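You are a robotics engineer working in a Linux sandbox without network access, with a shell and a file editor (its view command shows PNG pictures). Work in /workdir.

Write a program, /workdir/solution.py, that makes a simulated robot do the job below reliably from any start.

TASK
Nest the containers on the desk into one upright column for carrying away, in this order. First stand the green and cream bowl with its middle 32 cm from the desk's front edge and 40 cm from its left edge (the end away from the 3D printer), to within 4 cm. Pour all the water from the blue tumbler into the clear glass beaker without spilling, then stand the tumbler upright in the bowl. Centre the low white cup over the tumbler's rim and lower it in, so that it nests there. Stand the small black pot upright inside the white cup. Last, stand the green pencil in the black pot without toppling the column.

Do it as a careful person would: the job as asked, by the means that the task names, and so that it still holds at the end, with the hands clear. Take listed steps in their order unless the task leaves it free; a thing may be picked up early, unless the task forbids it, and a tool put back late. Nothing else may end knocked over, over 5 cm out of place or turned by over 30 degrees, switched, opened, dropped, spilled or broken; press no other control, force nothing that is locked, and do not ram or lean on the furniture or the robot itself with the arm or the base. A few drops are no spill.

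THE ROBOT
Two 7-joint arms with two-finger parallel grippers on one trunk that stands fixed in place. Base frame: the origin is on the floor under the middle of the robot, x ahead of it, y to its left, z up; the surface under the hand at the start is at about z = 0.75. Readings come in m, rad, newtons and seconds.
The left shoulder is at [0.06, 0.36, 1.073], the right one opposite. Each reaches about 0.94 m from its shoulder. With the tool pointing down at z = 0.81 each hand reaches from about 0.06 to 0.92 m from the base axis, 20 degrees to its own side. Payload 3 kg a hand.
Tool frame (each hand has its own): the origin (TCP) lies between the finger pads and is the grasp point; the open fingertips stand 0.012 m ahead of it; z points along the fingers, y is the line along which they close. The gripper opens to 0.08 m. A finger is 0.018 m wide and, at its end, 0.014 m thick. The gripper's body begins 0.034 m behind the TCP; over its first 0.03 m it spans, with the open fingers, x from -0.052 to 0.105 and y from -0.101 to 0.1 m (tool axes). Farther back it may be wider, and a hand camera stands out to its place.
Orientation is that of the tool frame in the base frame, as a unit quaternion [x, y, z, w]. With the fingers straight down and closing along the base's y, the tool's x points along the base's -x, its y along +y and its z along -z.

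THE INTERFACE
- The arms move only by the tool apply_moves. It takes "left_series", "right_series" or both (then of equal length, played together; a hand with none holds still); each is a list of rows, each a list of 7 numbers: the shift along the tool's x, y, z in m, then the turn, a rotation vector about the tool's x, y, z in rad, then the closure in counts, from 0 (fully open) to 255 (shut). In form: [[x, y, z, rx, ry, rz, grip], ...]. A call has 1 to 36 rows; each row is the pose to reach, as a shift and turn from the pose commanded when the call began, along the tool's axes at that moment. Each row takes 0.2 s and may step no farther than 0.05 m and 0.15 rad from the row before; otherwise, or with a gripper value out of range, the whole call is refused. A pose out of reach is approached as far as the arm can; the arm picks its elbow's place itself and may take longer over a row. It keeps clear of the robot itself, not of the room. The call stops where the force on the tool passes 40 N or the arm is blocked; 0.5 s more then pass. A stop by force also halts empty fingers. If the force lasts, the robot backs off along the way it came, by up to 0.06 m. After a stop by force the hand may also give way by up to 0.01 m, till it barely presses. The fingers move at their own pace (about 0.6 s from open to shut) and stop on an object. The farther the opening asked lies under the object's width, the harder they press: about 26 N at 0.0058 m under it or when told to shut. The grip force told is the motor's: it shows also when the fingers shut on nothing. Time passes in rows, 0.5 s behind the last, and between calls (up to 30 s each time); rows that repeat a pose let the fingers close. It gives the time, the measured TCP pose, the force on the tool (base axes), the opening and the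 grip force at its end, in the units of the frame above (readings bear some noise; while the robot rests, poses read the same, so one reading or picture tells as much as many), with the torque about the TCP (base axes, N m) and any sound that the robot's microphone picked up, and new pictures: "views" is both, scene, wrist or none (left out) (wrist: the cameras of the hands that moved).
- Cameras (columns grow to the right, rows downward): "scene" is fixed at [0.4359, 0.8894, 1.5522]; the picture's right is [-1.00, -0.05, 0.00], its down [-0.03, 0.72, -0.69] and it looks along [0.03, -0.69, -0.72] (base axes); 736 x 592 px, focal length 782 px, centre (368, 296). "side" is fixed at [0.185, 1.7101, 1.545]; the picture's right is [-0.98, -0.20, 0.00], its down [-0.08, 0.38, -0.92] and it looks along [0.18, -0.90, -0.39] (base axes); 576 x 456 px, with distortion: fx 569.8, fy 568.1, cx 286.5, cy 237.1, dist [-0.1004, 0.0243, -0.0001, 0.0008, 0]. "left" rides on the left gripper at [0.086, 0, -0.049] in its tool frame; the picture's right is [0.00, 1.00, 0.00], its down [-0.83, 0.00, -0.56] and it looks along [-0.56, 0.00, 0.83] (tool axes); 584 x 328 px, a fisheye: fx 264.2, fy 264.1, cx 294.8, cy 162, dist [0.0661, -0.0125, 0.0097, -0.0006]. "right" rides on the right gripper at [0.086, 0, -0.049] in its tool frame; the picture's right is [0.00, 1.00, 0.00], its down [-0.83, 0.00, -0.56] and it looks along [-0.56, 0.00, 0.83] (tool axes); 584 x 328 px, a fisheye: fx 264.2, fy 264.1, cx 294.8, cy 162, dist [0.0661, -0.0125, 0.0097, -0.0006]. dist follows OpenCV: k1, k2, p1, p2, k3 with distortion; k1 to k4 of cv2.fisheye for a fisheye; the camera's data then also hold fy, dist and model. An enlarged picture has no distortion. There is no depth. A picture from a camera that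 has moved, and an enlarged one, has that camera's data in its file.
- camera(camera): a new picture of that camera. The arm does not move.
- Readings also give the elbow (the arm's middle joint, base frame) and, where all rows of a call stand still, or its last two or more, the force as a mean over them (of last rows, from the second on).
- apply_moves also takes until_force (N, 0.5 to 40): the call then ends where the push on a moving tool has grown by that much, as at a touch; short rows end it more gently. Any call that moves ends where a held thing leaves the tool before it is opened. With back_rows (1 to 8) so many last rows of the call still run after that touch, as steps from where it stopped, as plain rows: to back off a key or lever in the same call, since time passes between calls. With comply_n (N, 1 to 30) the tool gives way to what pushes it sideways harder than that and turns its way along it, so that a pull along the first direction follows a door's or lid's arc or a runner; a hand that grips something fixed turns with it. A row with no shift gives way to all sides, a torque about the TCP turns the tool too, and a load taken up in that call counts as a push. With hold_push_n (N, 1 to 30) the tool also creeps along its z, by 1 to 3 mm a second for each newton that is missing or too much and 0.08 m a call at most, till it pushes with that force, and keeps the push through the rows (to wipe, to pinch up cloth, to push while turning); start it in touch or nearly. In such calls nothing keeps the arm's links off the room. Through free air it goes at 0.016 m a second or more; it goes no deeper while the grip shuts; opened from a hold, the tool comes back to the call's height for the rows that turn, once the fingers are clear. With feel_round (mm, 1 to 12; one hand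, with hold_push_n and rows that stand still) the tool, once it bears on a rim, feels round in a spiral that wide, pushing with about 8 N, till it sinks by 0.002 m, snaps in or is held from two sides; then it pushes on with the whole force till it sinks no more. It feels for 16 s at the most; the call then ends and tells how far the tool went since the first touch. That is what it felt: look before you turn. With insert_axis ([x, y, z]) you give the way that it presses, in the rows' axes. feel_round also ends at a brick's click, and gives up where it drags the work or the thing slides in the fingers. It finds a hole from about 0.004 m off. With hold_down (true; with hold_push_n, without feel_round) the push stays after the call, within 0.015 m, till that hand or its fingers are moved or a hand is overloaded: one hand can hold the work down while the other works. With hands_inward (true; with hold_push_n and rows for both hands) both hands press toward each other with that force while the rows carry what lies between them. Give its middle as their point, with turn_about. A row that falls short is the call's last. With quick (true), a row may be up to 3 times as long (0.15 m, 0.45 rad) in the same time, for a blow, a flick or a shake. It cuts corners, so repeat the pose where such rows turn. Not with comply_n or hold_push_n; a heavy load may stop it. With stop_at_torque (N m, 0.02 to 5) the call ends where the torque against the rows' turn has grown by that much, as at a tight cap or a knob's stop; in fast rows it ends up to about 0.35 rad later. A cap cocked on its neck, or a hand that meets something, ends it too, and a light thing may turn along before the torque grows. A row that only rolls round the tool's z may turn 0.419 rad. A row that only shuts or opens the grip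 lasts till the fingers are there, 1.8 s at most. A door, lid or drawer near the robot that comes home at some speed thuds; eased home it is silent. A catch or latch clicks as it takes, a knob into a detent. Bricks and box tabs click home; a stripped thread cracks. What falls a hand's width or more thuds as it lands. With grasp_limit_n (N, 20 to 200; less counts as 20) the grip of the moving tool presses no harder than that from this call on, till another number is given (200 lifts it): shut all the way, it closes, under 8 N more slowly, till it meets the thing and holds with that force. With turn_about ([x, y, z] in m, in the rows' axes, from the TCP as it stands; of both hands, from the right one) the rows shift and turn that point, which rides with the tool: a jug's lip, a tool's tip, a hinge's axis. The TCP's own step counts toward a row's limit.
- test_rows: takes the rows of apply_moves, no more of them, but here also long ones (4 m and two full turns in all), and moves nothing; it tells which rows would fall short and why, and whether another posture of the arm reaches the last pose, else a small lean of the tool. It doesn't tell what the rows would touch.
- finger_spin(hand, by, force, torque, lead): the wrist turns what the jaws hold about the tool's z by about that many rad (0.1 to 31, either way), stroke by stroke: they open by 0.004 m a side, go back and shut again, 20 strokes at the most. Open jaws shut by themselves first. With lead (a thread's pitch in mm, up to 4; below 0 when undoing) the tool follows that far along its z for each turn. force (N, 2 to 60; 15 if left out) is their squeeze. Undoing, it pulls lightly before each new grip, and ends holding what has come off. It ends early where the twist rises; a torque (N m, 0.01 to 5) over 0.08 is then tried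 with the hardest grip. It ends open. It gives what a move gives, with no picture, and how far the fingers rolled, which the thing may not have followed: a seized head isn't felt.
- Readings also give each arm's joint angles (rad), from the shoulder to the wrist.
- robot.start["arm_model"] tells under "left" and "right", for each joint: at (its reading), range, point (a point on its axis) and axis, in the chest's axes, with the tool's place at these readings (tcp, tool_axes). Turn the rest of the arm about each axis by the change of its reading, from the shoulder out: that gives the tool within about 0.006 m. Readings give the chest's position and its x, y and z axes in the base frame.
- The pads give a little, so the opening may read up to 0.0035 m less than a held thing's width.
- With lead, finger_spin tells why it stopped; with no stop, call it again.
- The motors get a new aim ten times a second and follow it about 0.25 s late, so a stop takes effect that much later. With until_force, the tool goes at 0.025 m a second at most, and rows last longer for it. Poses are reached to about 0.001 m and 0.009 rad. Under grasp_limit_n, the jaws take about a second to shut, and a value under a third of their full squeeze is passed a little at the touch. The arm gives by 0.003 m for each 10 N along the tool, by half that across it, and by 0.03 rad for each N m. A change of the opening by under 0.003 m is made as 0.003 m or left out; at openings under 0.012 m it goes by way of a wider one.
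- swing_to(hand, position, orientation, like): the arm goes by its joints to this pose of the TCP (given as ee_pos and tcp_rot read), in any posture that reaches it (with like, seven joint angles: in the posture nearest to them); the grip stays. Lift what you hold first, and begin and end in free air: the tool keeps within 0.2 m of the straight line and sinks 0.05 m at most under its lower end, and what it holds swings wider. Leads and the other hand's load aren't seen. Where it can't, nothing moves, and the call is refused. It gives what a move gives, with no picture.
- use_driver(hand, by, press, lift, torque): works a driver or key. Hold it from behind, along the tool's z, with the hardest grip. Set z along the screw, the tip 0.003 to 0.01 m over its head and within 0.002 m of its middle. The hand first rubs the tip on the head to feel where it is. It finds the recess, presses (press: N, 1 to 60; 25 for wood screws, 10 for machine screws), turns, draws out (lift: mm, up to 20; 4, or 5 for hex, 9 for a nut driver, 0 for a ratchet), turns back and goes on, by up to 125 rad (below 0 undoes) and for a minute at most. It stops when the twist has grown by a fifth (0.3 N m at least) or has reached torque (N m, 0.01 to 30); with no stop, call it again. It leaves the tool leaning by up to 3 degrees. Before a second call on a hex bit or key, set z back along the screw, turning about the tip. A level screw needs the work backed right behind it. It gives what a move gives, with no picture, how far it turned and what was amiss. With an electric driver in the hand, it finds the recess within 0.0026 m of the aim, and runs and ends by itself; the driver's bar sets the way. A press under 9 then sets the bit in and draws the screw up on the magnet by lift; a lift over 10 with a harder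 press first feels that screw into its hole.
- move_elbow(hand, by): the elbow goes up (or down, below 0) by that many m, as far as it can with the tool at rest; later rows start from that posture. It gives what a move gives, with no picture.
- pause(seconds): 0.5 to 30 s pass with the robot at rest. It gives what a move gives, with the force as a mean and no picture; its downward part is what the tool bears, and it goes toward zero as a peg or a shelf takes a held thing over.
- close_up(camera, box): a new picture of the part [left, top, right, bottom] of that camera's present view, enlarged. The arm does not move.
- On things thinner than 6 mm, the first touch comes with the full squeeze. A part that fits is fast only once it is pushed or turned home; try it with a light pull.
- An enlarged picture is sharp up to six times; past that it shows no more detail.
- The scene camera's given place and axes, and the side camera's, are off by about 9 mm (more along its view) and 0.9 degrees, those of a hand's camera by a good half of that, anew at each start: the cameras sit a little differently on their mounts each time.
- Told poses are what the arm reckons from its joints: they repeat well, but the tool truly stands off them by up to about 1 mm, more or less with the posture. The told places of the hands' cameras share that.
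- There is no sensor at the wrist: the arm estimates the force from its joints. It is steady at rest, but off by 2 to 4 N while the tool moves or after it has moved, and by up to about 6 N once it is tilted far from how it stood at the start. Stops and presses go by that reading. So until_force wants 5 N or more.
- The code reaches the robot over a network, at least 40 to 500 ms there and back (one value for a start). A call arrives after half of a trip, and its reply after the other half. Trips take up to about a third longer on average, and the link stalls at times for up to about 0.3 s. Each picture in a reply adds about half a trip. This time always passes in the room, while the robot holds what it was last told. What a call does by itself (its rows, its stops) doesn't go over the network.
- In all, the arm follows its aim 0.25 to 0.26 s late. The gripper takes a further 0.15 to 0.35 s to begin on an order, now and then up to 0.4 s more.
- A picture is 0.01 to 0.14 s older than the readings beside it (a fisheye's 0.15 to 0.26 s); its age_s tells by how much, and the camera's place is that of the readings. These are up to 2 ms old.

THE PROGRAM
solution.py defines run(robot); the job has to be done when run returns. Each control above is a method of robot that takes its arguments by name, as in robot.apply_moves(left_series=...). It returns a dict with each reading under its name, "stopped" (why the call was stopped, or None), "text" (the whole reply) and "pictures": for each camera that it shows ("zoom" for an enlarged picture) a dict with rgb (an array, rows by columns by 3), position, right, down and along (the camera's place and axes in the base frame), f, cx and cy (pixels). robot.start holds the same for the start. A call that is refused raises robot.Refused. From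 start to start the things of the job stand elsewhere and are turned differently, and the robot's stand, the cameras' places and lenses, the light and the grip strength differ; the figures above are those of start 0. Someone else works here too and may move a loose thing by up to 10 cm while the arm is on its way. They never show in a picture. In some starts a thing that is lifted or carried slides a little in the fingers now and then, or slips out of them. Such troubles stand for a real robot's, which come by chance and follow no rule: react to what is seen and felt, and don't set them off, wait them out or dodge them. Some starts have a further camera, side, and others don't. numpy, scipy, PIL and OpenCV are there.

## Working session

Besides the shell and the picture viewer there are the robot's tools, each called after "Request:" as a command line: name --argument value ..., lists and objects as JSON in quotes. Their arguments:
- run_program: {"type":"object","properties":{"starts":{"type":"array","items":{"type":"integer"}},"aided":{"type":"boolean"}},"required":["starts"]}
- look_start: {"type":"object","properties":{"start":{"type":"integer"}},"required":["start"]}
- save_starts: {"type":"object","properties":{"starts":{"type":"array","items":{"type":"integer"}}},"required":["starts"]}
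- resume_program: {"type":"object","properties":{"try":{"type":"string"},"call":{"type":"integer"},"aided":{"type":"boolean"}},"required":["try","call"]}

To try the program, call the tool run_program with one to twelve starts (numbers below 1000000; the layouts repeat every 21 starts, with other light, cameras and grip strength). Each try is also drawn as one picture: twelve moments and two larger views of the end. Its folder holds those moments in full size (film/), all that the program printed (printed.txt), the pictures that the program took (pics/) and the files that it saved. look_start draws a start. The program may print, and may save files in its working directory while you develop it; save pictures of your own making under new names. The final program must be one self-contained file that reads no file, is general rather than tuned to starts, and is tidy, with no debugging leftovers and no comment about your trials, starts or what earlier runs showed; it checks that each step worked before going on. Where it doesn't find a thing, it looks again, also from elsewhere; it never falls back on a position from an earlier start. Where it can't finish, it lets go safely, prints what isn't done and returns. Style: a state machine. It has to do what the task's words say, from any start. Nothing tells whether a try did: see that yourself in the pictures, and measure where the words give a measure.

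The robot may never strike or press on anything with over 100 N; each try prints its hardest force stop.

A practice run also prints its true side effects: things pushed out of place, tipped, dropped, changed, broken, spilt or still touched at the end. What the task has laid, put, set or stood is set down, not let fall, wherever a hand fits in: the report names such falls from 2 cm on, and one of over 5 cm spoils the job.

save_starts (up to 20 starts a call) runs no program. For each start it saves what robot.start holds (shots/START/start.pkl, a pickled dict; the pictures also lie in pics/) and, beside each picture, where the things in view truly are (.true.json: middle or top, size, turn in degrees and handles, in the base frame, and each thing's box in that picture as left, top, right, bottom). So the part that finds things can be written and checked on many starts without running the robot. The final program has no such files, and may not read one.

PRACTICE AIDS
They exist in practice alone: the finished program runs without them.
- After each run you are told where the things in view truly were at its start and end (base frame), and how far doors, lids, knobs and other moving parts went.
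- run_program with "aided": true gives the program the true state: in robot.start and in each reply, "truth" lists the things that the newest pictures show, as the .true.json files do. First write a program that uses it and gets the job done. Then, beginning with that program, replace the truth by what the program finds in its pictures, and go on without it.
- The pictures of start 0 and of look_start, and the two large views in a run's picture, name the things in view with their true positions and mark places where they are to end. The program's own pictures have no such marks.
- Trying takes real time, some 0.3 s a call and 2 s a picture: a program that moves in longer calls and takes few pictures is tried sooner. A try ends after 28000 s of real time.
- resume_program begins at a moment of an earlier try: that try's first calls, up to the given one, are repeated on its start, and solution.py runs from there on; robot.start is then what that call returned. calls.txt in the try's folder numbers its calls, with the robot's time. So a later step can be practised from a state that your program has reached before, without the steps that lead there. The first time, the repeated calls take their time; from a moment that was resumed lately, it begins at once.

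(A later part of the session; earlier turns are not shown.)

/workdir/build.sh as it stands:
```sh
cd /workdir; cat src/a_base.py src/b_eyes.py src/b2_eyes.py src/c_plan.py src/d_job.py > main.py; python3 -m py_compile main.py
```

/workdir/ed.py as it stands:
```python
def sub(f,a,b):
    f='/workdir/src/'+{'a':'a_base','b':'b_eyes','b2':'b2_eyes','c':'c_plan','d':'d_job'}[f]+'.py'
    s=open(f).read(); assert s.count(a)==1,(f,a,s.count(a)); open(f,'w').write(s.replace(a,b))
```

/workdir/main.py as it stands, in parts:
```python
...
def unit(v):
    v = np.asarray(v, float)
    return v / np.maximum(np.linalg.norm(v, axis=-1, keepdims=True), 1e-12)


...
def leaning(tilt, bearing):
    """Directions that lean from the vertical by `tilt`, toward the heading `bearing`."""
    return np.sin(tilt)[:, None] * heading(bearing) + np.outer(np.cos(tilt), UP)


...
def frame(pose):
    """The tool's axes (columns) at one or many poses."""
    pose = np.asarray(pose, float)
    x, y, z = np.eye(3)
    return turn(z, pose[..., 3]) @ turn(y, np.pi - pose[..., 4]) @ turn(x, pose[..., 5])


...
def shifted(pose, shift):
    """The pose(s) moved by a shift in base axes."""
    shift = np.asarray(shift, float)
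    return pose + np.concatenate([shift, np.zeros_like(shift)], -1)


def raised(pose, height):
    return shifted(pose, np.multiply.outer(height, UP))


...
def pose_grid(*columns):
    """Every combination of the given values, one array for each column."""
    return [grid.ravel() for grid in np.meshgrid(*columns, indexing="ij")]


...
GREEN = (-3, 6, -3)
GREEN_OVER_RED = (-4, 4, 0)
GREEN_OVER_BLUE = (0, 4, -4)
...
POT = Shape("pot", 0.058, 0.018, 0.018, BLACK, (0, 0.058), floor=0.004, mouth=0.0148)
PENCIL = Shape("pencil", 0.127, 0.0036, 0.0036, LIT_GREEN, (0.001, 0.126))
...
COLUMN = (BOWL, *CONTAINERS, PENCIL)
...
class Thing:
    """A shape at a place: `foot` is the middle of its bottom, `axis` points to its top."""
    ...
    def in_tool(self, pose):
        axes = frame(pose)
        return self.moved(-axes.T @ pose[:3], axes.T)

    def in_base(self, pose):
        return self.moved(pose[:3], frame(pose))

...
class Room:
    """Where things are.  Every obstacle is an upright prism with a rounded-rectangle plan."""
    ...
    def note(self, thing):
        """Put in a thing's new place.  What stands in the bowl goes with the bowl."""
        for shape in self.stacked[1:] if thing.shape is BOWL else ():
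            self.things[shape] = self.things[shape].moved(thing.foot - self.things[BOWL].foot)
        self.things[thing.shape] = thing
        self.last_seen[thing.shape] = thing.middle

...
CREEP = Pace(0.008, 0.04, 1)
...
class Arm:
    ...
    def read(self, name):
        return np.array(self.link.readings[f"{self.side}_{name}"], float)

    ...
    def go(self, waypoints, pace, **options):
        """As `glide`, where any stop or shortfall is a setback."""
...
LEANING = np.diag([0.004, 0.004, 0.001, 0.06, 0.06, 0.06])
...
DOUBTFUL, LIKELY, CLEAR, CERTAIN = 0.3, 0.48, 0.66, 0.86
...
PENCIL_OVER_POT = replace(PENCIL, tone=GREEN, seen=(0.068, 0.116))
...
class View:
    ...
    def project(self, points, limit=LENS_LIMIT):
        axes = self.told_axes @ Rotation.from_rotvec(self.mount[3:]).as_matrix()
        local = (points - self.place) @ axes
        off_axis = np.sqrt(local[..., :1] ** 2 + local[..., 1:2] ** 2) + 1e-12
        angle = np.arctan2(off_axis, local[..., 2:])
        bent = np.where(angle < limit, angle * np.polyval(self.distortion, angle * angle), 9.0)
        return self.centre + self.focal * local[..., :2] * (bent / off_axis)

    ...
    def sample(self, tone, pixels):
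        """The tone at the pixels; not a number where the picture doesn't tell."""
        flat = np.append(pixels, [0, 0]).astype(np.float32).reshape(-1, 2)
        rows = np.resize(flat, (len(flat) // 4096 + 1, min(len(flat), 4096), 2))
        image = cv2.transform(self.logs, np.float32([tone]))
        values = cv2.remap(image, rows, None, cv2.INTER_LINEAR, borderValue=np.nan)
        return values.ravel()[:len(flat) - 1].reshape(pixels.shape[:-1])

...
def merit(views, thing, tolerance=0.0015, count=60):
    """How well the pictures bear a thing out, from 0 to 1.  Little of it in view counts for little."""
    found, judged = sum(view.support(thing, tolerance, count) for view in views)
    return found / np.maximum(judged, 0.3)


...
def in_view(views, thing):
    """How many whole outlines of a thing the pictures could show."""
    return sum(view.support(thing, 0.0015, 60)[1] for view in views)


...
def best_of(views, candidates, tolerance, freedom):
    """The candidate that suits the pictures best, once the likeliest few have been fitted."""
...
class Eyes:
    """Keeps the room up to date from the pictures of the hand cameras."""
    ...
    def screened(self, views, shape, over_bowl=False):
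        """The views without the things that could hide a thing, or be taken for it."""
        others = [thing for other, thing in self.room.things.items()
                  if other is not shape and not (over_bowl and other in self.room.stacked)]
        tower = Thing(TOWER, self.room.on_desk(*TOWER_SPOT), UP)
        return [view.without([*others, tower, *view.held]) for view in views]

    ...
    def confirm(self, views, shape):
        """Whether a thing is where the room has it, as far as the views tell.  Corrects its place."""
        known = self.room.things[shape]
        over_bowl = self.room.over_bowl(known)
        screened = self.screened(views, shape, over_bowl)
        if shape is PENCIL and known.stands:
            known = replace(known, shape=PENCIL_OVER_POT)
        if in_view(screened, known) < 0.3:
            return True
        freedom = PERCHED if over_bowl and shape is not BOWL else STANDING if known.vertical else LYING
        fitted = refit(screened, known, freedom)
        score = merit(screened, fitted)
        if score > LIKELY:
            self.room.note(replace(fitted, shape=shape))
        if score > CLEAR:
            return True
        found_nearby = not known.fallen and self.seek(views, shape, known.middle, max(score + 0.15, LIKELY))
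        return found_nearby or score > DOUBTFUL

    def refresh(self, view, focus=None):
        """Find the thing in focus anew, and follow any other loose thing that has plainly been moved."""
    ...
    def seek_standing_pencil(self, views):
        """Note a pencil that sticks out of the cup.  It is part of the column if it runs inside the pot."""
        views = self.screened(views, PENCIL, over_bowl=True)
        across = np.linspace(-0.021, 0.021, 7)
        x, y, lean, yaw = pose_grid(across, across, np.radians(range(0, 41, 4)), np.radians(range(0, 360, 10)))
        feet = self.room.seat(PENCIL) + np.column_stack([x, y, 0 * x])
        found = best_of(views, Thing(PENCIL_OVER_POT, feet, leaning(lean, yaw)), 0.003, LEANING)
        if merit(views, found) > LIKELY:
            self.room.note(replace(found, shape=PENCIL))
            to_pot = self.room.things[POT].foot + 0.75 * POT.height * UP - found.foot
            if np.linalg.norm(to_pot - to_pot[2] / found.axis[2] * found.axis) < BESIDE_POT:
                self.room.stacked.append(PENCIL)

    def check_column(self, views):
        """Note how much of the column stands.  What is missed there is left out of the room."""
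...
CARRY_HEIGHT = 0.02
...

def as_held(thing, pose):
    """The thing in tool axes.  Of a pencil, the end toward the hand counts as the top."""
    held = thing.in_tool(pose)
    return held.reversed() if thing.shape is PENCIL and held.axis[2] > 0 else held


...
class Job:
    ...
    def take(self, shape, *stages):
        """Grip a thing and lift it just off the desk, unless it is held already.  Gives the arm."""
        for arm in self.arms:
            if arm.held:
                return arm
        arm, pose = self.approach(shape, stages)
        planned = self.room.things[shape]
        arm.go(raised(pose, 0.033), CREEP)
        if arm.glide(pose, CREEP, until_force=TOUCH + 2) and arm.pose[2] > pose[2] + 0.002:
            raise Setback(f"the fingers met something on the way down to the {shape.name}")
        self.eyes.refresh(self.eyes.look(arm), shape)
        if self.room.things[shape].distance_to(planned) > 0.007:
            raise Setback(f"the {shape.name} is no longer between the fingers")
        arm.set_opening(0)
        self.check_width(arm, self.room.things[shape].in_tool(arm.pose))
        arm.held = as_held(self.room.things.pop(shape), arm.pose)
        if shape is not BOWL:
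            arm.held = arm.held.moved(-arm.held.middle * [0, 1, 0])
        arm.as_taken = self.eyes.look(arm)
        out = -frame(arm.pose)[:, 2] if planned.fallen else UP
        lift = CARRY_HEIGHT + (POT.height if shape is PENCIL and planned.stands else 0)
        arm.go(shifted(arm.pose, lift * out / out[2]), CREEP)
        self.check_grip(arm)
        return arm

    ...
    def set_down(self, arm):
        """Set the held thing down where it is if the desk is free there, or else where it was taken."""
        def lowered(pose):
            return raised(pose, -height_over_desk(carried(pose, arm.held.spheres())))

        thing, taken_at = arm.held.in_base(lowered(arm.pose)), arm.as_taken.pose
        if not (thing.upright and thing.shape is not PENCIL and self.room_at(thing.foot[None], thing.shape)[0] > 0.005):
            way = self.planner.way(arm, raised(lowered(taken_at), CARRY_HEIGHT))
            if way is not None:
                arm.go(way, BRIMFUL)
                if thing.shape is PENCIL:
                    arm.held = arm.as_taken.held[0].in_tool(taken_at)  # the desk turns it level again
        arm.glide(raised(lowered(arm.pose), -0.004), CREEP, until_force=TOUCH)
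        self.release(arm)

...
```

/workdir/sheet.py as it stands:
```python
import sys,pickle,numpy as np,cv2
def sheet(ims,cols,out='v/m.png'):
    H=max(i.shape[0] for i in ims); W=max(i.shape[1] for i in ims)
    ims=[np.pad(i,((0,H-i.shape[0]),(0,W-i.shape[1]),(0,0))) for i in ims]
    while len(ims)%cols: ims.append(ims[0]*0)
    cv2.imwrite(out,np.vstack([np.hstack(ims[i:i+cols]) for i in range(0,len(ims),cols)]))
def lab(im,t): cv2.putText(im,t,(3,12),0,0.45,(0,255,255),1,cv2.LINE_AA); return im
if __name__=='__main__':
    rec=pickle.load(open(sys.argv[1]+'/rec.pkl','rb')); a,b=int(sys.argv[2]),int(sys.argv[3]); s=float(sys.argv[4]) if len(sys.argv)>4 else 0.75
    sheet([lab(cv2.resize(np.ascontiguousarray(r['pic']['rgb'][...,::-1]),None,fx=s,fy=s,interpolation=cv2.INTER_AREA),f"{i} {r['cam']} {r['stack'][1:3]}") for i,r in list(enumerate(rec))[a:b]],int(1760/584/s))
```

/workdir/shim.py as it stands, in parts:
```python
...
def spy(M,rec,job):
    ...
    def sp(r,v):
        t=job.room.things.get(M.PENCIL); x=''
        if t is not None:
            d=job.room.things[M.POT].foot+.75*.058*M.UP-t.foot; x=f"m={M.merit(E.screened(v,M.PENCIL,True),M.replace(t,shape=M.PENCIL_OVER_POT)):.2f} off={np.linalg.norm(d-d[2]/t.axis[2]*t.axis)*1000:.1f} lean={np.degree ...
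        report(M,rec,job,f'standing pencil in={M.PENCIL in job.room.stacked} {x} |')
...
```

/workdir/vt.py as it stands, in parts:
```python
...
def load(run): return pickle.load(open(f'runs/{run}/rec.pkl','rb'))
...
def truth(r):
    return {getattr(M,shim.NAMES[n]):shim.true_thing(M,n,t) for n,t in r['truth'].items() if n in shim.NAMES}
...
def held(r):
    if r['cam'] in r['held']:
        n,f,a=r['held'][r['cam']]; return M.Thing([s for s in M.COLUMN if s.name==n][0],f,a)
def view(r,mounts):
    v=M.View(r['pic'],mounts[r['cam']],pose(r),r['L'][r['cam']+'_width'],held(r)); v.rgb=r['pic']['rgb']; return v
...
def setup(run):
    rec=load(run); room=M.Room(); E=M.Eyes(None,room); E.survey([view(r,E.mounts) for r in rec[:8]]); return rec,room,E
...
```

```bash
cd /workdir && cp -r src src_029 && cat > e5.py <<'E'
from ed import sub
sub('b','''LEANING = np.diag([0.004, 0.004, 0.001, 0.06, 0.06, 0.06])
''','')
sub('b','''PENCIL_OVER_POT = replace(PENCIL, tone=GREEN, seen=(0.068, 0.116))
''','')
sub('b','''BESIDE_POT = 0.0145
''','''PAINT_OVER_POT = np.linspace(0.064, 0.112, 13)
PAINTED = 0.4
BESIDE_POT = 0.0145
''')
sub('b','''    def edges(self, tone''','''    def greenness(self, points):
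        pixels = self.project(points)
        return np.minimum(self.sample(GREEN_OVER_RED, pixels), self.sample(GREEN_OVER_BLUE, pixels))

    def edges(self, tone''')
sub('a','''GREEN = (-3, 6, -3)
''','')
sub('b2','''    pixels = view.project(line + np.multiply.outer([-0.002, 0, 0.002], frame(view.pose)[:, 1])[:, None])
    green = np.minimum(view.sample(GREEN_OVER_RED, pixels), view.sample(GREEN_OVER_BLUE, pixels)).max(0)
    return pixels[1, np.argmin(np.nancumsum(np.clip(green, 0, 0.8) - 0.4)), 1]
''','''    green = view.greenness(line + np.multiply.outer([-0.002, 0, 0.002], frame(view.pose)[:, 1])[:, None]).max(0)
    return view.project(line[np.argmin(np.nancumsum(np.clip(green, 0, 2 * PAINTED) - PAINTED))])[1]
''')
sub('b2','''def as_swung(view, as_taken):''','''def paint_over_pot(views, pencils):
    """How green the pictures are along the part of each standing pencil that would stick out of the pot."""
    line = pencils.foot[..., None, :] + PAINT_OVER_POT[:, None] * pencils.axis[..., None, :]
    return np.ma.masked_invalid([view.greenness(line) for view in views]).mean(-1).mean(0).filled(0)


def greenest(views, pencils):
    """The standing pencil that the pictures show, found from the best of the candidates in ever finer steps."""
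    scores = paint_over_pot(views, pencils)
    shifts = np.pad(np.reshape(pose_grid(*[np.arange(-2, 3)] * 4), (2, 2, -1)).swapaxes(1, 2), ((0, 0), (0, 0), (0, 1)))
    for step in (0.003, 0.0015, 0.0007):
        foot, axis = pencils.foot[np.argmax(scores)], pencils.axis[np.argmax(scores)]
        low, high = foot + PAINT_OVER_POT[[0, -1], None, None] * axis + step * shifts
        pencils = Thing(PENCIL, low - (high - low) * (low - foot)[:, 2:] / (high - low)[:, 2:], unit(high - low))
        scores = paint_over_pot(views, pencils) - 8 * step * np.linalg.norm(shifts, axis=(0, 2))
    return Thing(PENCIL, pencils.foot[np.argmax(scores)], pencils.axis[np.argmax(scores)])


def as_swung(view, as_taken):''')
sub('b2','''            known = replace(known, shape=PENCIL_OVER_POT)
''','''            self.room.note(greenest(screened, Thing(PENCIL, known.foot[None], known.axis[None])))
            return paint_over_pot(screened, self.room.things[PENCIL]) > PAINTED
''')
sub('b2','''            self.room.note(replace(fitted, shape=shape))''','''            self.room.note(fitted)''')
sub('b2','''        across = np.linspace(-0.021, 0.021, 7)
        x, y, lean, yaw = pose_grid(across, across, np.radians(range(0, 41, 4)), np.radians(range(0, 360, 10)))
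''','''        across = np.linspace(-0.024, 0.024, 9)
        x, y, lean, yaw = pose_grid(across, across, np.radians(range(0, 49, 4)), np.radians(range(0, 360, 8)))
''')
sub('b2','''        found = best_of(views, Thing(PENCIL_OVER_POT, feet, leaning(lean, yaw)), 0.003, LEANING)
        if merit(views, found) > LIKELY:
            self.room.note(replace(found, shape=PENCIL))
''','''        found = greenest(views, Thing(PENCIL, feet, leaning(lean, yaw)))
        if paint_over_pot(views, found) > PAINTED:
            self.room.note(found)
''')
sub('a','from dataclasses import dataclass, replace','from dataclasses import dataclass')
E
python e5.py && sh build.sh && grep -n "replace(\|GREEN\b" main.py; cat > t51.py <<'E'
import vt,main as M,numpy as np,glob,os,sys,pickle,time
from multiprocessing import Pool
def prep(run):
    rec,room,E=vt.setup(run); out=[]; groups=[]
    for i,r in enumerate(rec):
        k='inspect' if 'inspect' in r['stack'] else 'survey' if 'survey' in r['stack'] and len(r['stacked'])>=4 else None
        if k:
            if groups and groups[-1][1][-1]==i-1 and groups[-1][0]==k and len(groups[-1][1])<8: groups[-1][1].append(i)
            else: groups.append((k,[i]))
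        if 'put' in r['stack'] or 'stack' in r['stack']:
            if r['stack'][:2]==['look','stack'] and len(r['stacked'])==3: groups.append(('nopencil',[i]))
    for k,g in groups:
        if len(g)<2 and k!='nopencil': continue
        views=[vt.view(rec[i],E.mounts) for i in g]; T=vt.truth(rec[g[-1]])
        room.things={M.BOWL:T[M.BOWL],M.BEAKER:T[M.BEAKER]}; room.stacked=[M.BOWL]
        try:
            for v in views[:2] if k=='inspect' else []: E.refresh(v,M.BOWL)
        except M.Setback: pass
        E.check_column(views); room.things.pop(M.PENCIL,None); room.stacked=room.stacked[:4]
        if len(room.stacked)==4: out.append(pickle.dumps((run,k,views,[(t.shape.name,t.foot,t.axis) for t in room.things.values()],room.corner,room.desk_axes,T[M.PENCIL].middle,T[M.POT].middle)))
    return out
SH={s.name:s for s in (*M.COLUMN,M.BEAKER,M.BOTTLE)}
def ev(blob):
    run,k,views,things,corner,axes,tp,tpot=pickle.loads(blob)
    room=M.Room(); room.corner,room.desk_axes=corner,axes; room.things={SH[n]:M.Thing(SH[n],f,x) for n,f,x in things}; room.stacked=list(M.COLUMN[:4]); E=M.Eyes(None,room)
    M.PAINTED=-9; t=time.process_time(); E.seek_standing_pencil(views); t=time.process_time()-t; p=room.things.get(M.PENCIL)
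    to=np.linalg.norm((tp-tpot)[:2]); kind='in' if to<.017 else 'up' if to<.027 else 'out' if to<.06 else 'none'
    d=room.things[M.POT].foot+.75*.058*M.UP-p.foot; off=np.linalg.norm(d-d[2]/p.axis[2]*p.axis)
    d=tp-p.foot; err=np.linalg.norm(d-d@p.axis*p.axis)
    return run,(k,kind),off*1e3,err*1e3,np.degrees(np.arccos(p.axis[2])),float(M.paint_over_pot(E.screened(views,M.PENCIL,True),p)),t
if __name__=='__main__':
    with Pool(4) as p:
        if not os.path.exists('t51.pkl'):
            runs=sorted(f.split('/')[1] for f in glob.glob('runs/02[789]*/rec.pkl')); pickle.dump(sum(p.map(prep,runs),[]),open('t51.pkl','wb'))
        B=pickle.load(open('t51.pkl','rb')); R=p.map(ev,B)
        for k in sorted({r[1] for r in R}):
            a=np.array([r[2:] for r in R if r[1]==k]); print(f"   {k} n={len(a)} off {a[:,0].min():.1f}..{a[:,0].max():.1f} err mean {a[:,1].mean():.1f} max {a[:,1].max():.1f} lean {a[:,2].min():.0f}..{a[:,2].max():.0f} paint {a[:,3].min():.2f}..{np.median(a[:,3]):.2f}..{a[:,3].max():.2f} t {a[:,4].max():.1f}")
        for r in R:
            if r[3]>4.5 and r[1][1]!='none': print(r[:2],np.round(r[2:],1))
E
OMP_NUM_THREADS=1 timeout 570 python t51.py
```

```text
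120:LIT_GREEN = (-1.5, 3.5, 0)
150:PENCIL = Shape("pencil", 0.127, 0.0036, 0.0036, LIT_GREEN, (0.001, 0.126))multiprocessing.pool.RemoteTraceback: 
"""
Traceback (most recent call last):
  File "/workdir/t51.py", line 19, in prep
    E.check_column(views); room.things.pop(M.PENCIL,None); room.stacked=room.stacked[:4]
    ~~~~~~~~~~~~~~^^^^^^^
  File "/workdir/main.py", line 1087, in check_column
    self.seek_standing_pencil(views)
    ~~~~~~~~~~~~~~~~~~~~~~~~~^^^^^^^
  File "/workdir/main.py", line 1072, in seek_standing_pencil
    if paint_over_pot(views, found) > PAINTED:
       ~~~~~~~~~~~~~~^^^^^^^^^^^^^^
  File "/workdir/main.py", line 844, in paint_over_pot
    return np.ma.masked_invalid([view.greenness(line) for view in views]).mean(-1).mean(0).filled(0)
           ^^^^^^^^^^^^^^^^^^^^^^^^^^^^^^^^^^^^^^^^^^^^^^^^^^^^^^^^^^^^^^^^^^^^^^^^^^^^^^^^^^^^^^
AttributeError: 'numpy.float64' object has no attribute 'filled'. Did you mean: 'fill'?
"""

The above exception was the direct cause of the following exception:

Traceback (most recent call last):
  File "/workdir/t51.py", line 34, in <module>
    runs=sorted(f.split('/')[1] for f in glob.glob('runs/02[789]*/rec.pkl')); pickle.dump(sum(p.map(prep,runs),[]),open('t51.pkl','wb'))
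                                                                                              ~~~~~^^^^^^^^^^^
AttributeError: 'numpy.float64' object has no attribute 'filled'
```

```bash
cd /workdir && cat > e6.py <<'E'
from ed import sub
sub('b2','''    return np.ma.masked_invalid([view.greenness(line) for view in views]).mean(-1).mean(0).filled(0)
''','''    green = np.concatenate([view.greenness(line) for view in views], -1)
    return np.nansum(green, -1) / np.maximum(np.isfinite(green).sum(-1), len(PAINT_OVER_POT) / 2)
''')
E
python e6.py && sh build.sh && OMP_NUM_THREADS=1 timeout 570 python t51.py
```

```text
   ('inspect', 'in') n=20 off 1.1..12.9 err mean 3.7 max 7.8 lean 24..38 paint 1.05..1.33..1.86 t 0.2
   ('inspect', 'out') n=8 off 18.1..32.3 err mean 2.0 max 3.2 lean 21..50 paint 1.15..1.25..1.66 t 0.2
   ('inspect', 'up') n=6 off 14.6..25.0 err mean 3.7 max 6.2 lean 3..10 paint 1.08..1.36..1.63 t 0.2
   ('nopencil', 'none') n=24 off 5.0..80.3 err mean 227.2 max 272.6 lean 12..48 paint 0.27..0.42..0.88 t 0.2
   ('survey', 'in') n=1 off 6.1..6.1 err mean 5.6 max 5.6 lean 38..38 paint 1.15..1.15..1.15 t 0.6
   ('survey', 'none') n=8 off 29.1..40.0 err mean 242.1 max 272.4 lean 12..48 paint -0.03..0.05..0.12 t 0.6
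   ('survey', 'out') n=14 off 22.0..28.6 err mean 1.8 max 3.9 lean 4..49 paint 1.08..1.25..1.58 t 0.6
   ('survey', 'up') n=5 off 8.2..25.4 err mean 3.9 max 7.5 lean 4..8 paint 1.04..1.15..1.44 t 0.6
('027_start305', ('inspect', 'in')) [11.3  5.5 36.5  1.5  0.1]
('027_start311', ('inspect', 'in')) [ 3.3  4.8 25.8  1.5  0.1]
('027_start312', ('inspect', 'in')) [ 2.9  6.3 31.7  1.3  0.2]
('027_start315', ('inspect', 'in')) [ 1.1  5.5 27.   1.5  0.2]
('027_start400', ('survey', 'up')) [24.5  4.9  6.4  1.4  0.6]
('027_start400', ('inspect', 'in')) [ 9.6  7.8 34.5  1.9  0.2]
('027_start406', ('inspect', 'in')) [ 4.1  4.7 33.   1.3  0.2]
('028_start409', ('inspect', 'up')) [17.4  5.9 10.3  1.6  0.1]
('028_start413', ('survey', 'up')) [8.2 7.5 8.  1.2 0.6]
('029_start401', ('survey', 'in')) [ 6.1  5.6 37.6  1.2  0.6]
('029_start401', ('inspect', 'in')) [ 3.9  5.4 37.5  1.2  0.1]
('029_start408', ('inspect', 'up')) [14.6  6.2  9.7  1.2  0.2]
('029_start418', ('inspect', 'in')) [ 5.7  6.7 26.5  1.4  0.1]
```

```bash
cd /workdir && cat > t52.py <<'E'
import t51,main as M,numpy as np,pickle,sys
from multiprocessing import Pool
def ev(a):
    blob,(cap,offs,ws,rng,pen)=a
    M.PAINT_OVER_POT=np.linspace(*rng,13)
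    def paint(views,pencils):
        line=pencils.foot[...,None,:]+M.PAINT_OVER_POT[:,None]*pencils.axis[...,None,:]; G=[]
        for v in views:
            side=M.unit(np.cross(pencils.axis[...,None,:],line-v.place))
            G.append(sum(w*np.clip(v.greenness(line+o*side),0,cap) for o,w in zip(offs,ws)))
        G=np.concatenate(G,-1); return pen*np.nansum(G,-1)/np.maximum(np.isfinite(G).sum(-1),6.5)
    M.paint_over_pot=paint
    return t51.ev(blob)
if __name__=='__main__':
    B=pickle.load(open('t51.pkl','rb'))
    with Pool(4) as p:
        for par in eval(sys.argv[1]):
            R=p.map(ev,[(b,par) for b in B]); print(par)
            for k in ('in','up','out','none'):
                a=np.array([r[2:] for r in R if r[1][1]==k]); a[:,3]/=par[-1]; print(f"   {k} n={len(a)} off {a[:,0].min():.1f}..{a[:,0].max():.1f} err {a[:,1].mean():.1f} max {a[:,1].max():.1f} lean {a[:,2].min():.0f}..{a[:,2].max():.0f} paint {a[:,3].min():.2f}..{np.median(a[:,3]):.2f}..{a[:,3].max():.2f} t {a[:,4].max():.1f}")
E
OMP_NUM_THREADS=1 timeout 570 python t52.py '[(.8,(-.003,.003),(.5,.5),(.064,.112),1),(.8,(-.003,.003),(.5,.5),(.064,.112),5),(.8,(-.007,-.002,.002,.007),(-.5,.5,.5,-.5),(.064,.112),5),(9,(-.007,-.002,.002,.007),(-.5,.5,.5,-.5),(.064,.112),5),(.8,(-.003,.003),(.5,.5),(.06,.116),5),(.6,(-.0035,0,.0035),(.33,.33,.33),(.06,.116),5)]'
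```

```text
(0.8, (-0.003, 0.003), (0.5, 0.5), (0.064, 0.112), 1)
   in n=21 off 0.7..11.8 err 2.0 max 5.2 lean 20..33 paint 0.61..0.80..0.80 t 1.6
   up n=11 off 13.6..24.9 err 2.4 max 5.0 lean 1..4 paint 0.66..0.79..0.80 t 1.7
   out n=22 off 20.2..27.5 err 1.9 max 3.9 lean 8..49 paint 0.64..0.79..0.80 t 1.9
   none n=32 off 8.7..86.1 err 224.9 max 270.6 lean 15..48 paint 0.08..0.28..0.54 t 1.8
(0.8, (-0.003, 0.003), (0.5, 0.5), (0.064, 0.112), 5)
   in n=21 off 1.1..10.9 err 2.3 max 5.8 lean 22..41 paint 0.62..0.80..0.80 t 1.6
   up n=11 off 13.6..25.6 err 2.5 max 4.7 lean 1..6 paint 0.66..0.79..0.80 t 2.0
   out n=22 off 19.2..27.7 err 1.8 max 3.1 lean 5..51 paint 0.64..0.80..0.80 t 1.9
   none n=32 off 8.7..94.5 err 226.3 max 284.7 lean 13..47 paint 0.08..0.31..0.54 t 2.1
(0.8, (-0.007, -0.002, 0.002, 0.007), (-0.5, 0.5, 0.5, -0.5), (0.064, 0.112), 5)
   in n=21 off 2.0..12.3 err 1.8 max 5.3 lean 20..30 paint 0.51..0.73..0.79 t 4.2
   up n=11 off 16.0..25.6 err 1.7 max 2.8 lean 0..5 paint 0.50..0.70..0.80 t 4.3
   out n=22 off 19.4..27.7 err 1.5 max 3.9 lean 13..46 paint 0.59..0.71..0.80 t 4.5
   none n=32 off 7.8..87.5 err 220.6 max 276.3 lean 13..50 paint 0.05..0.33..0.63 t 4.2
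(9, (-0.007, -0.002, 0.002, 0.007), (-0.5, 0.5, 0.5, -0.5), (0.064, 0.112), 5)
   in n=21 off 1.8..11.2 err 2.0 max 14.7 lean 22..34 paint 0.78..1.15..1.54 t 4.1
   up n=11 off 12.7..26.4 err 1.7 max 4.5 lean 0..6 paint 0.75..1.06..1.53 t 4.5
   out n=22 off 20.2..27.3 err 1.3 max 3.0 lean 8..47 paint 0.84..1.10..1.56 t 4.4
   none n=32 off 7.8..93.1 err 220.0 max 276.3 lean 13..50 paint 0.05..0.35..0.94 t 4.4
(0.8, (-0.003, 0.003), (0.5, 0.5), (0.06, 0.116), 5)
   in n=21 off 0.9..10.8 err 2.3 max 5.5 lean 20..39 paint 0.61..0.80..0.80 t 2.4
   up n=11 off 14.1..27.4 err 2.6 max 3.7 lean 1..8 paint 0.62..0.76..0.80 t 2.5
   out n=22 off 19.4..34.7 err 1.8 max 5.1 lean 4..50 paint 0.62..0.79..0.80 t 2.7
   none n=32 off 8.3..93.3 err 227.2 max 277.8 lean 13..50 paint 0.10..0.31..0.51 t 2.5
(0.6, (-0.0035, 0, 0.0035), (0.33, 0.33, 0.33), (0.06, 0.116), 5)
   in n=21 off 1.1..9.9 err 2.1 max 5.4 lean 20..37 paint 0.47..0.59..0.59 t 2.1
   up n=11 off 15.7..27.7 err 2.7 max 4.4 lean 1..11 paint 0.49..0.57..0.59 t 3.3
   out n=22 off 19.2..27.5 err 1.7 max 2.9 lean 5..48 paint 0.47..0.59..0.59 t 3.3
   none n=32 off 35.9..91.7 err 231.3 max 277.7 lean 15..53 paint 0.08..0.30..0.51 t 3.3
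```

```bash
cd /workdir && cat > e7.py <<'E'
from ed import sub
sub('b2','''    """How green the pictures are along the part of each standing pencil that would stick out of the pot."""
    line = pencils.foot[..., None, :] + PAINT_OVER_POT[:, None] * pencils.axis[..., None, :]
    green = np.concatenate([view.greenness(line) for view in views], -1)
    return np.nansum(green, -1) / np.maximum(np.isfinite(green).sum(-1), len(PAINT_OVER_POT) / 2)
''','''    """By how much the pictures are greener on each standing pencil than beside it, over the pot's height."""
    axes = pencils.axis[..., None, :]
    line = pencils.foot[..., None, :] + PAINT_OVER_POT[:, None] * axes
    ridges = []
    for view in views:
        across = np.multiply.outer([-0.007, -0.002, 0.002, 0.007], unit(np.cross(axes, line - view.place)))
        left, *middle, right = np.clip(view.greenness(line + across), 0, 2 * PAINTED)
        ridges.append((sum(middle) - left - right) / 2)
    ridges = np.concatenate(ridges, -1)
    return np.nansum(ridges, -1) / np.maximum(np.isfinite(ridges).sum(-1), len(PAINT_OVER_POT) / 2)
''')
sub('b2','''    """The standing pencil that the pictures show, found from the best of the candidates in ever finer steps."""
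    scores = paint_over_pot(views, pencils)
    shifts = np.pad(np.reshape(pose_grid(*[np.arange(-2, 3)] * 4), (2, 2, -1)).swapaxes(1, 2), ((0, 0), (0, 0), (0, 1)))
    for step in (0.003, 0.0015, 0.0007):
        foot, axis = pencils.foot[np.argmax(scores)], pencils.axis[np.argmax(scores)]
        low, high = foot + PAINT_OVER_POT[[0, -1], None, None] * axis + step * shifts
        pencils = Thing(PENCIL, low - (high - low) * (low - foot)[:, 2:] / (high - low)[:, 2:], unit(high - low))
        scores = paint_over_pot(views, pencils) - 8 * step * np.linalg.norm(shifts, axis=(0, 2))
''','''    """The standing pencil that the pictures show: the best of the candidates, shifted in ever finer steps."""
    scores = paint_over_pot(views, pencils)
    shifts = np.reshape(pose_grid(*[range(-2, 3), range(-2, 3), 0] * 2), (2, 3, -1)).swapaxes(1, 2)
    for step in (0.003, 0.0015, 0.0007):
        foot, axis = pencils.foot[np.argmax(scores)], pencils.axis[np.argmax(scores)]
        low, high = foot + PAINT_OVER_POT[[0, -1], None, None] * axis + step * shifts
        pencils = Thing(PENCIL, low - (high - low) * (low - foot)[:, 2:] / (high - low)[:, 2:], unit(high - low))
        scores = paint_over_pot(views, pencils) - 1.6 * step * np.linalg.norm(shifts, axis=(0, 2))
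''')
sub('b2','''        if shape is PENCIL and known.stands:
            self.room.note(greenest(screened, Thing(PENCIL, known.foot[None], known.axis[None])))
            return paint_over_pot(screened, self.room.things[PENCIL]) > PAINTED
        if in_view(screened, known) < 0.3:
            return True
''','''        if in_view(screened, known) < 0.3:
            return True
        if shape is PENCIL and known.stands:
            nearby = greenest(screened, Thing(PENCIL, known.foot[None], known.axis[None]))
            return paint_over_pot(screened, nearby) > PAINTED
''')
sub('b2','''        """Note a pencil that sticks out of the cup.  It is part of the column if it runs inside the pot."""''',
'''        """Note a pencil that sticks out of the cup.  It is part of the column if it leans inside the pot."""''')
sub('b2','''            if np.linalg.norm(to_pot - to_pot[2] / found.axis[2] * found.axis) < BESIDE_POT:
''','''            if not found.upright and np.linalg.norm(to_pot - to_pot[2] / found.axis[2] * found.axis) < BESIDE_POT:
''')
sub('b','BESIDE_POT = 0.0145\n','BESIDE_POT = 0.016\n')
sub('c','''def as_held(thing, pose):''','''def first_lift(thing):
    """How far a thing is lifted before it is carried off.  A standing pencil has to clear the pot."""
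    return CARRY_HEIGHT + (POT.height if thing.shape is PENCIL and thing.stands else 0)


def as_held(thing, pose):''')
sub('d','''        lift = CARRY_HEIGHT + (POT.height if shape is PENCIL and planned.stands else 0)
        arm.go(shifted(arm.pose, lift * out / out[2]), CREEP)
''','''        arm.go(shifted(arm.pose, first_lift(planned) * out / out[2]), CREEP)
''')
sub('d','''        thing, taken_at = arm.held.in_base(lowered(arm.pose)), arm.as_taken.pose
''','''        thing, taken, taken_at = arm.held.in_base(lowered(arm.pose)), arm.as_taken.held[0], arm.as_taken.pose
''')
sub('d','''            way = self.planner.way(arm, raised(lowered(taken_at), CARRY_HEIGHT))
''','''            sunk = max(lowered(taken_at)[2] - taken_at[2], 0)
            way = self.planner.way(arm, raised(taken_at, first_lift(taken) + sunk))
''')
sub('d','''arm.held = arm.as_taken.held[0].in_tool(taken_at)''','''arm.held = taken.in_tool(taken_at)''')
E
python e7.py && sh build.sh && awk 'length>120' main.py; OMP_NUM_THREADS=1 timeout 570 python t51.py; python - <<'E'
s=open('shim.py').read()
a=s.index('x=f"m={M.merit(E.screened(v,M.PENCIL,True)'); b=s.index(':.2f}',a)
s=s[:a]+'x=f"m={M.paint_over_pot(E.screened(v,M.PENCIL,True),t)'+s[b:]
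open('shim.py','w').write(s)
E
grep -n "paint_over_pot" shim.py | cut -c1-200
```

```text
   ('inspect', 'in') n=20 off 33.9..33.9 err mean 36.3 max 48.0 lean 0..0 paint 0.00..0.00..0.00 t 1.0
   ('inspect', 'out') n=8 off 33.9..33.9 err mean 36.8 max 64.4 lean 0..0 paint 0.00..0.00..0.00 t 0.9
   ('inspect', 'up') n=6 off 33.9..33.9 err mean 36.0 max 55.1 lean 0..0 paint 0.00..0.00..0.00 t 1.0
   ('nopencil', 'none') n=24 off 33.9..33.9 err mean 215.2 max 227.5 lean 0..0 paint 0.00..0.00..0.00 t 0.7
   ('survey', 'in') n=1 off 33.9..33.9 err mean 19.6 max 19.6 lean 0..0 paint 0.00..0.00..0.00 t 3.0
   ('survey', 'none') n=8 off 33.9..33.9 err mean 200.3 max 226.3 lean 0..0 paint 0.00..0.00..0.00 t 3.7
   ('survey', 'out') n=14 off 33.9..33.9 err mean 32.9 max 64.1 lean 0..0 paint 0.00..0.00..0.00 t 4.0
   ('survey', 'up') n=5 off 33.9..33.9 err mean 39.5 max 55.9 lean 0..0 paint 0.00..0.00..0.00 t 3.5
('027_start302', ('inspect', 'in')) [33.9 41.8  0.   0.   0.9]
('027_start305', ('inspect', 'in')) [33.9 34.1  0.   0.   0.9]
('027_start310', ('inspect', 'in')) [33.9 38.9  0.   0.   0.9]
('027_start311', ('inspect', 'in')) [33.9 20.3  0.   0.   0.9]
('027_start312', ('inspect', 'in')) [33.9 25.9  0.   0.   1. ]
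('027_start315', ('inspect', 'in')) [33.9 43.6  0.   0.   0.8]
('027_start400', ('inspect', 'up')) [33.9 26.9  0.   0.   0.9]
('027_start400', ('survey', 'up')) [33.9 27.4  0.   0.   3.5]
('027_start400', ('inspect', 'in')) [33.9 31.3  0.   0.   0.8]
('027_start402', ('inspect', 'out')) [33.9 61.8  0.   0.   0.8]
('027_start402', ('survey', 'out')) [33.9 61.6  0.   0.   3.2]
('027_start402', ('inspect', 'in')) [33.9 38.9  0.   0.   0.8]
('027_start404', ('inspect', 'out')) [33.9 21.5  0.   0.   0.8]
('027_start404', ('survey', 'out')) [33.9 22.8  0.   0.   3.1]
('027_start404', ('survey', 'out')) [33.9 22.   0.   0.   3.4]
('027_start404', ('survey', 'out')) [33.9 22.2  0.   0.   3.2]
('027_start404', ('survey', 'out')) [33.9 22.5  0.   0.   3.3]
('027_start404', ('survey', 'out')) [33.9 22.   0.   0.   3.8]
('027_start404', ('survey', 'out')) [33.9 22.2  0.   0.   4. ]
('027_start406', ('inspect', 'in')) [33.9 48.   0.   0.   0.9]
('027_start411', ('inspect', 'out')) [33.9 39.7  0.   0.   0.8]
('027_start411', ('survey', 'out')) [33.9 40.6  0.   0.   3.2]
('027_start411', ('inspect', 'in')) [33.9 20.9  0.   0.   0.8]
('027_start415', ('inspect', 'in')) [33.9 46.3  0.   0.   0.9]
('028_start310', ('inspect', 'in')) [33.9 30.1  0.   0.   0.8]
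('028_start311', ('inspect', 'in')) [33.9 47.6  0.   0.   0.8]
('028_start402', ('inspect', 'out')) [33.9 64.4  0.   0.   0.8]
('028_start402', ('survey', 'out')) [33.9 64.1  0.   0.   3.7]
('028_start402', ('inspect', 'in')) [33.9 46.3  0.   0.   1. ]
('028_start404', ('inspect', 'out')) [33.9 22.2  0.   0.   0.8]
('028_start404', ('survey', 'out')) [33.9 22.5  0.   0.   3.7]
('028_start404', ('inspect', 'in')) [33.9 37.8  0.   0.   0.9]
('028_start409', ('inspect', 'up')) [33.9 16.4  0.   0.   1. ]
('028_start413', ('survey', 'up')) [33.9 32.4  0.   0.   3.2]
('028_start413', ('inspect', 'up')) [33.9 32.3  0.   0.   0.9]
('029_start401', ('inspect', 'up')) [33.9 49.3  0.   0.   1. ]
('029_start401', ('survey', 'up')) [33.9 49.8  0.   0.   3.5]
('029_start401', ('survey', 'out')) [33.9 55.5  0.   0.   3.1]
('029_start401', ('survey', 'in')) [33.9 19.6  0.   0.   3. ]
('029_start401', ('inspect', 'in')) [33.9 20.1  0.   0.   0.8]
('029_start407', ('inspect', 'up')) [33.9 55.1  0.   0.   0.8]
('029_start407', ('survey', 'up')) [33.9 55.9  0.   0.   3.1]
('029_start407', ('inspect', 'in')) [33.9 22.7  0.   0.   0.8]
('029_start408', ('inspect', 'up')) [33.9 35.8  0.   0.   0.8]
('029_start409', ('inspect', 'out')) [33.9 11.9  0.   0.   0.9]
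('029_start409', ('survey', 'out')) [33.9 10.4  0.   0.   3.1]
('029_start409', ('inspect', 'out')) [33.9 30.8  0.   0.   0.8]
('029_start409', ('survey', 'out')) [33.9 31.3  0.   0.   2.8]
('029_start409', ('inspect', 'in')) [33.9 38.5  0.   0.   0.8]
('029_start413', ('survey', 'up')) [33.9 32.1  0.   0.   3.1]
('029_start413', ('inspect', 'in')) [33.9 44.4  0.   0.   0.7]
('029_start418', ('inspect', 'out')) [33.9 42.3  0.   0.   0.8]
('029_start418', ('survey', 'out')) [33.9 41.4  0.   0.   2.9]
('029_start418', ('inspect', 'in')) [33.9 47.8  0.   0.   0.8]
81:            d=job.room.things[M.POT].foot+.75*.058*M.UP-t.foot; x=f"m={M.paint_over_pot(E.screened(v,M.PENCIL,True),t):.2f} off={np.linalg.norm(d-d[2]/t.axis[2]*t.axis)*1000:.1f} lean={np.degrees(n
```

```bash
cd /workdir && python - <<'E'
s=open('t51.py').read()
s=s.replace("M.PAINTED=-9; t=time.process_time(); E.seek_standing_pencil(views); t=time.process_time()-t; p=room.things.get(M.PENCIL)","g=M.greenest; got=[]; M.greenest=lambda *a: got.append(g(*a)) or got[-1]; t=time.process_time(); E.seek_standing_pencil(views); t=time.process_time()-t; M.greenest=g; p=got[0]; kk=(M.PENCIL in room.things,M.PENCIL in room.stacked)")
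s=s.replace("(k,kind),off","(k,kind,*kk),off")
open('t51.py','w').write(s)
E
OMP_NUM_THREADS=1 timeout 570 python t51.py | head -24
```

```text
   ('inspect', 'in', True, True) n=20 off 2.0..12.3 err mean 1.9 max 5.3 lean 20..30 paint 0.64..0.74..0.79 t 1.0
   ('inspect', 'out', True, False) n=8 off 19.4..27.7 err mean 1.8 max 3.9 lean 17..45 paint 0.73..0.78..0.80 t 0.8
   ('inspect', 'up', True, False) n=6 off 19.6..25.6 err mean 1.8 max 2.6 lean 2..5 paint 0.66..0.75..0.80 t 0.8
   ('nopencil', 'none', False, False) n=12 off 7.8..42.1 err mean 228.1 max 276.3 lean 17..29 paint 0.21..0.30..0.36 t 0.6
   ('nopencil', 'none', True, False) n=11 off 36.5..87.5 err mean 207.9 max 242.1 lean 18..50 paint 0.40..0.51..0.63 t 0.7
   ('nopencil', 'none', True, True) n=1 off 9.8..9.8 err mean 269.5 max 269.5 lean 33..33 paint 0.45..0.45..0.45 t 0.4
   ('survey', 'in', True, True) n=1 off 7.5..7.5 err mean 1.1 max 1.1 lean 29..29 paint 0.51..0.51..0.51 t 3.1
   ('survey', 'none', False, False) n=8 off 38.1..50.1 err mean 220.7 max 261.6 lean 13..48 paint 0.05..0.07..0.13 t 3.3
   ('survey', 'out', True, False) n=14 off 21.5..27.0 err mean 1.3 max 3.5 lean 13..46 paint 0.59..0.67..0.76 t 3.5
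   ('survey', 'up', True, False) n=5 off 16.0..22.7 err mean 1.7 max 2.8 lean 0..5 paint 0.50..0.55..0.77 t 3.2
('027_start400', ('inspect', 'in', True, True)) [12.3  5.3 23.4  0.8  0.8]
```

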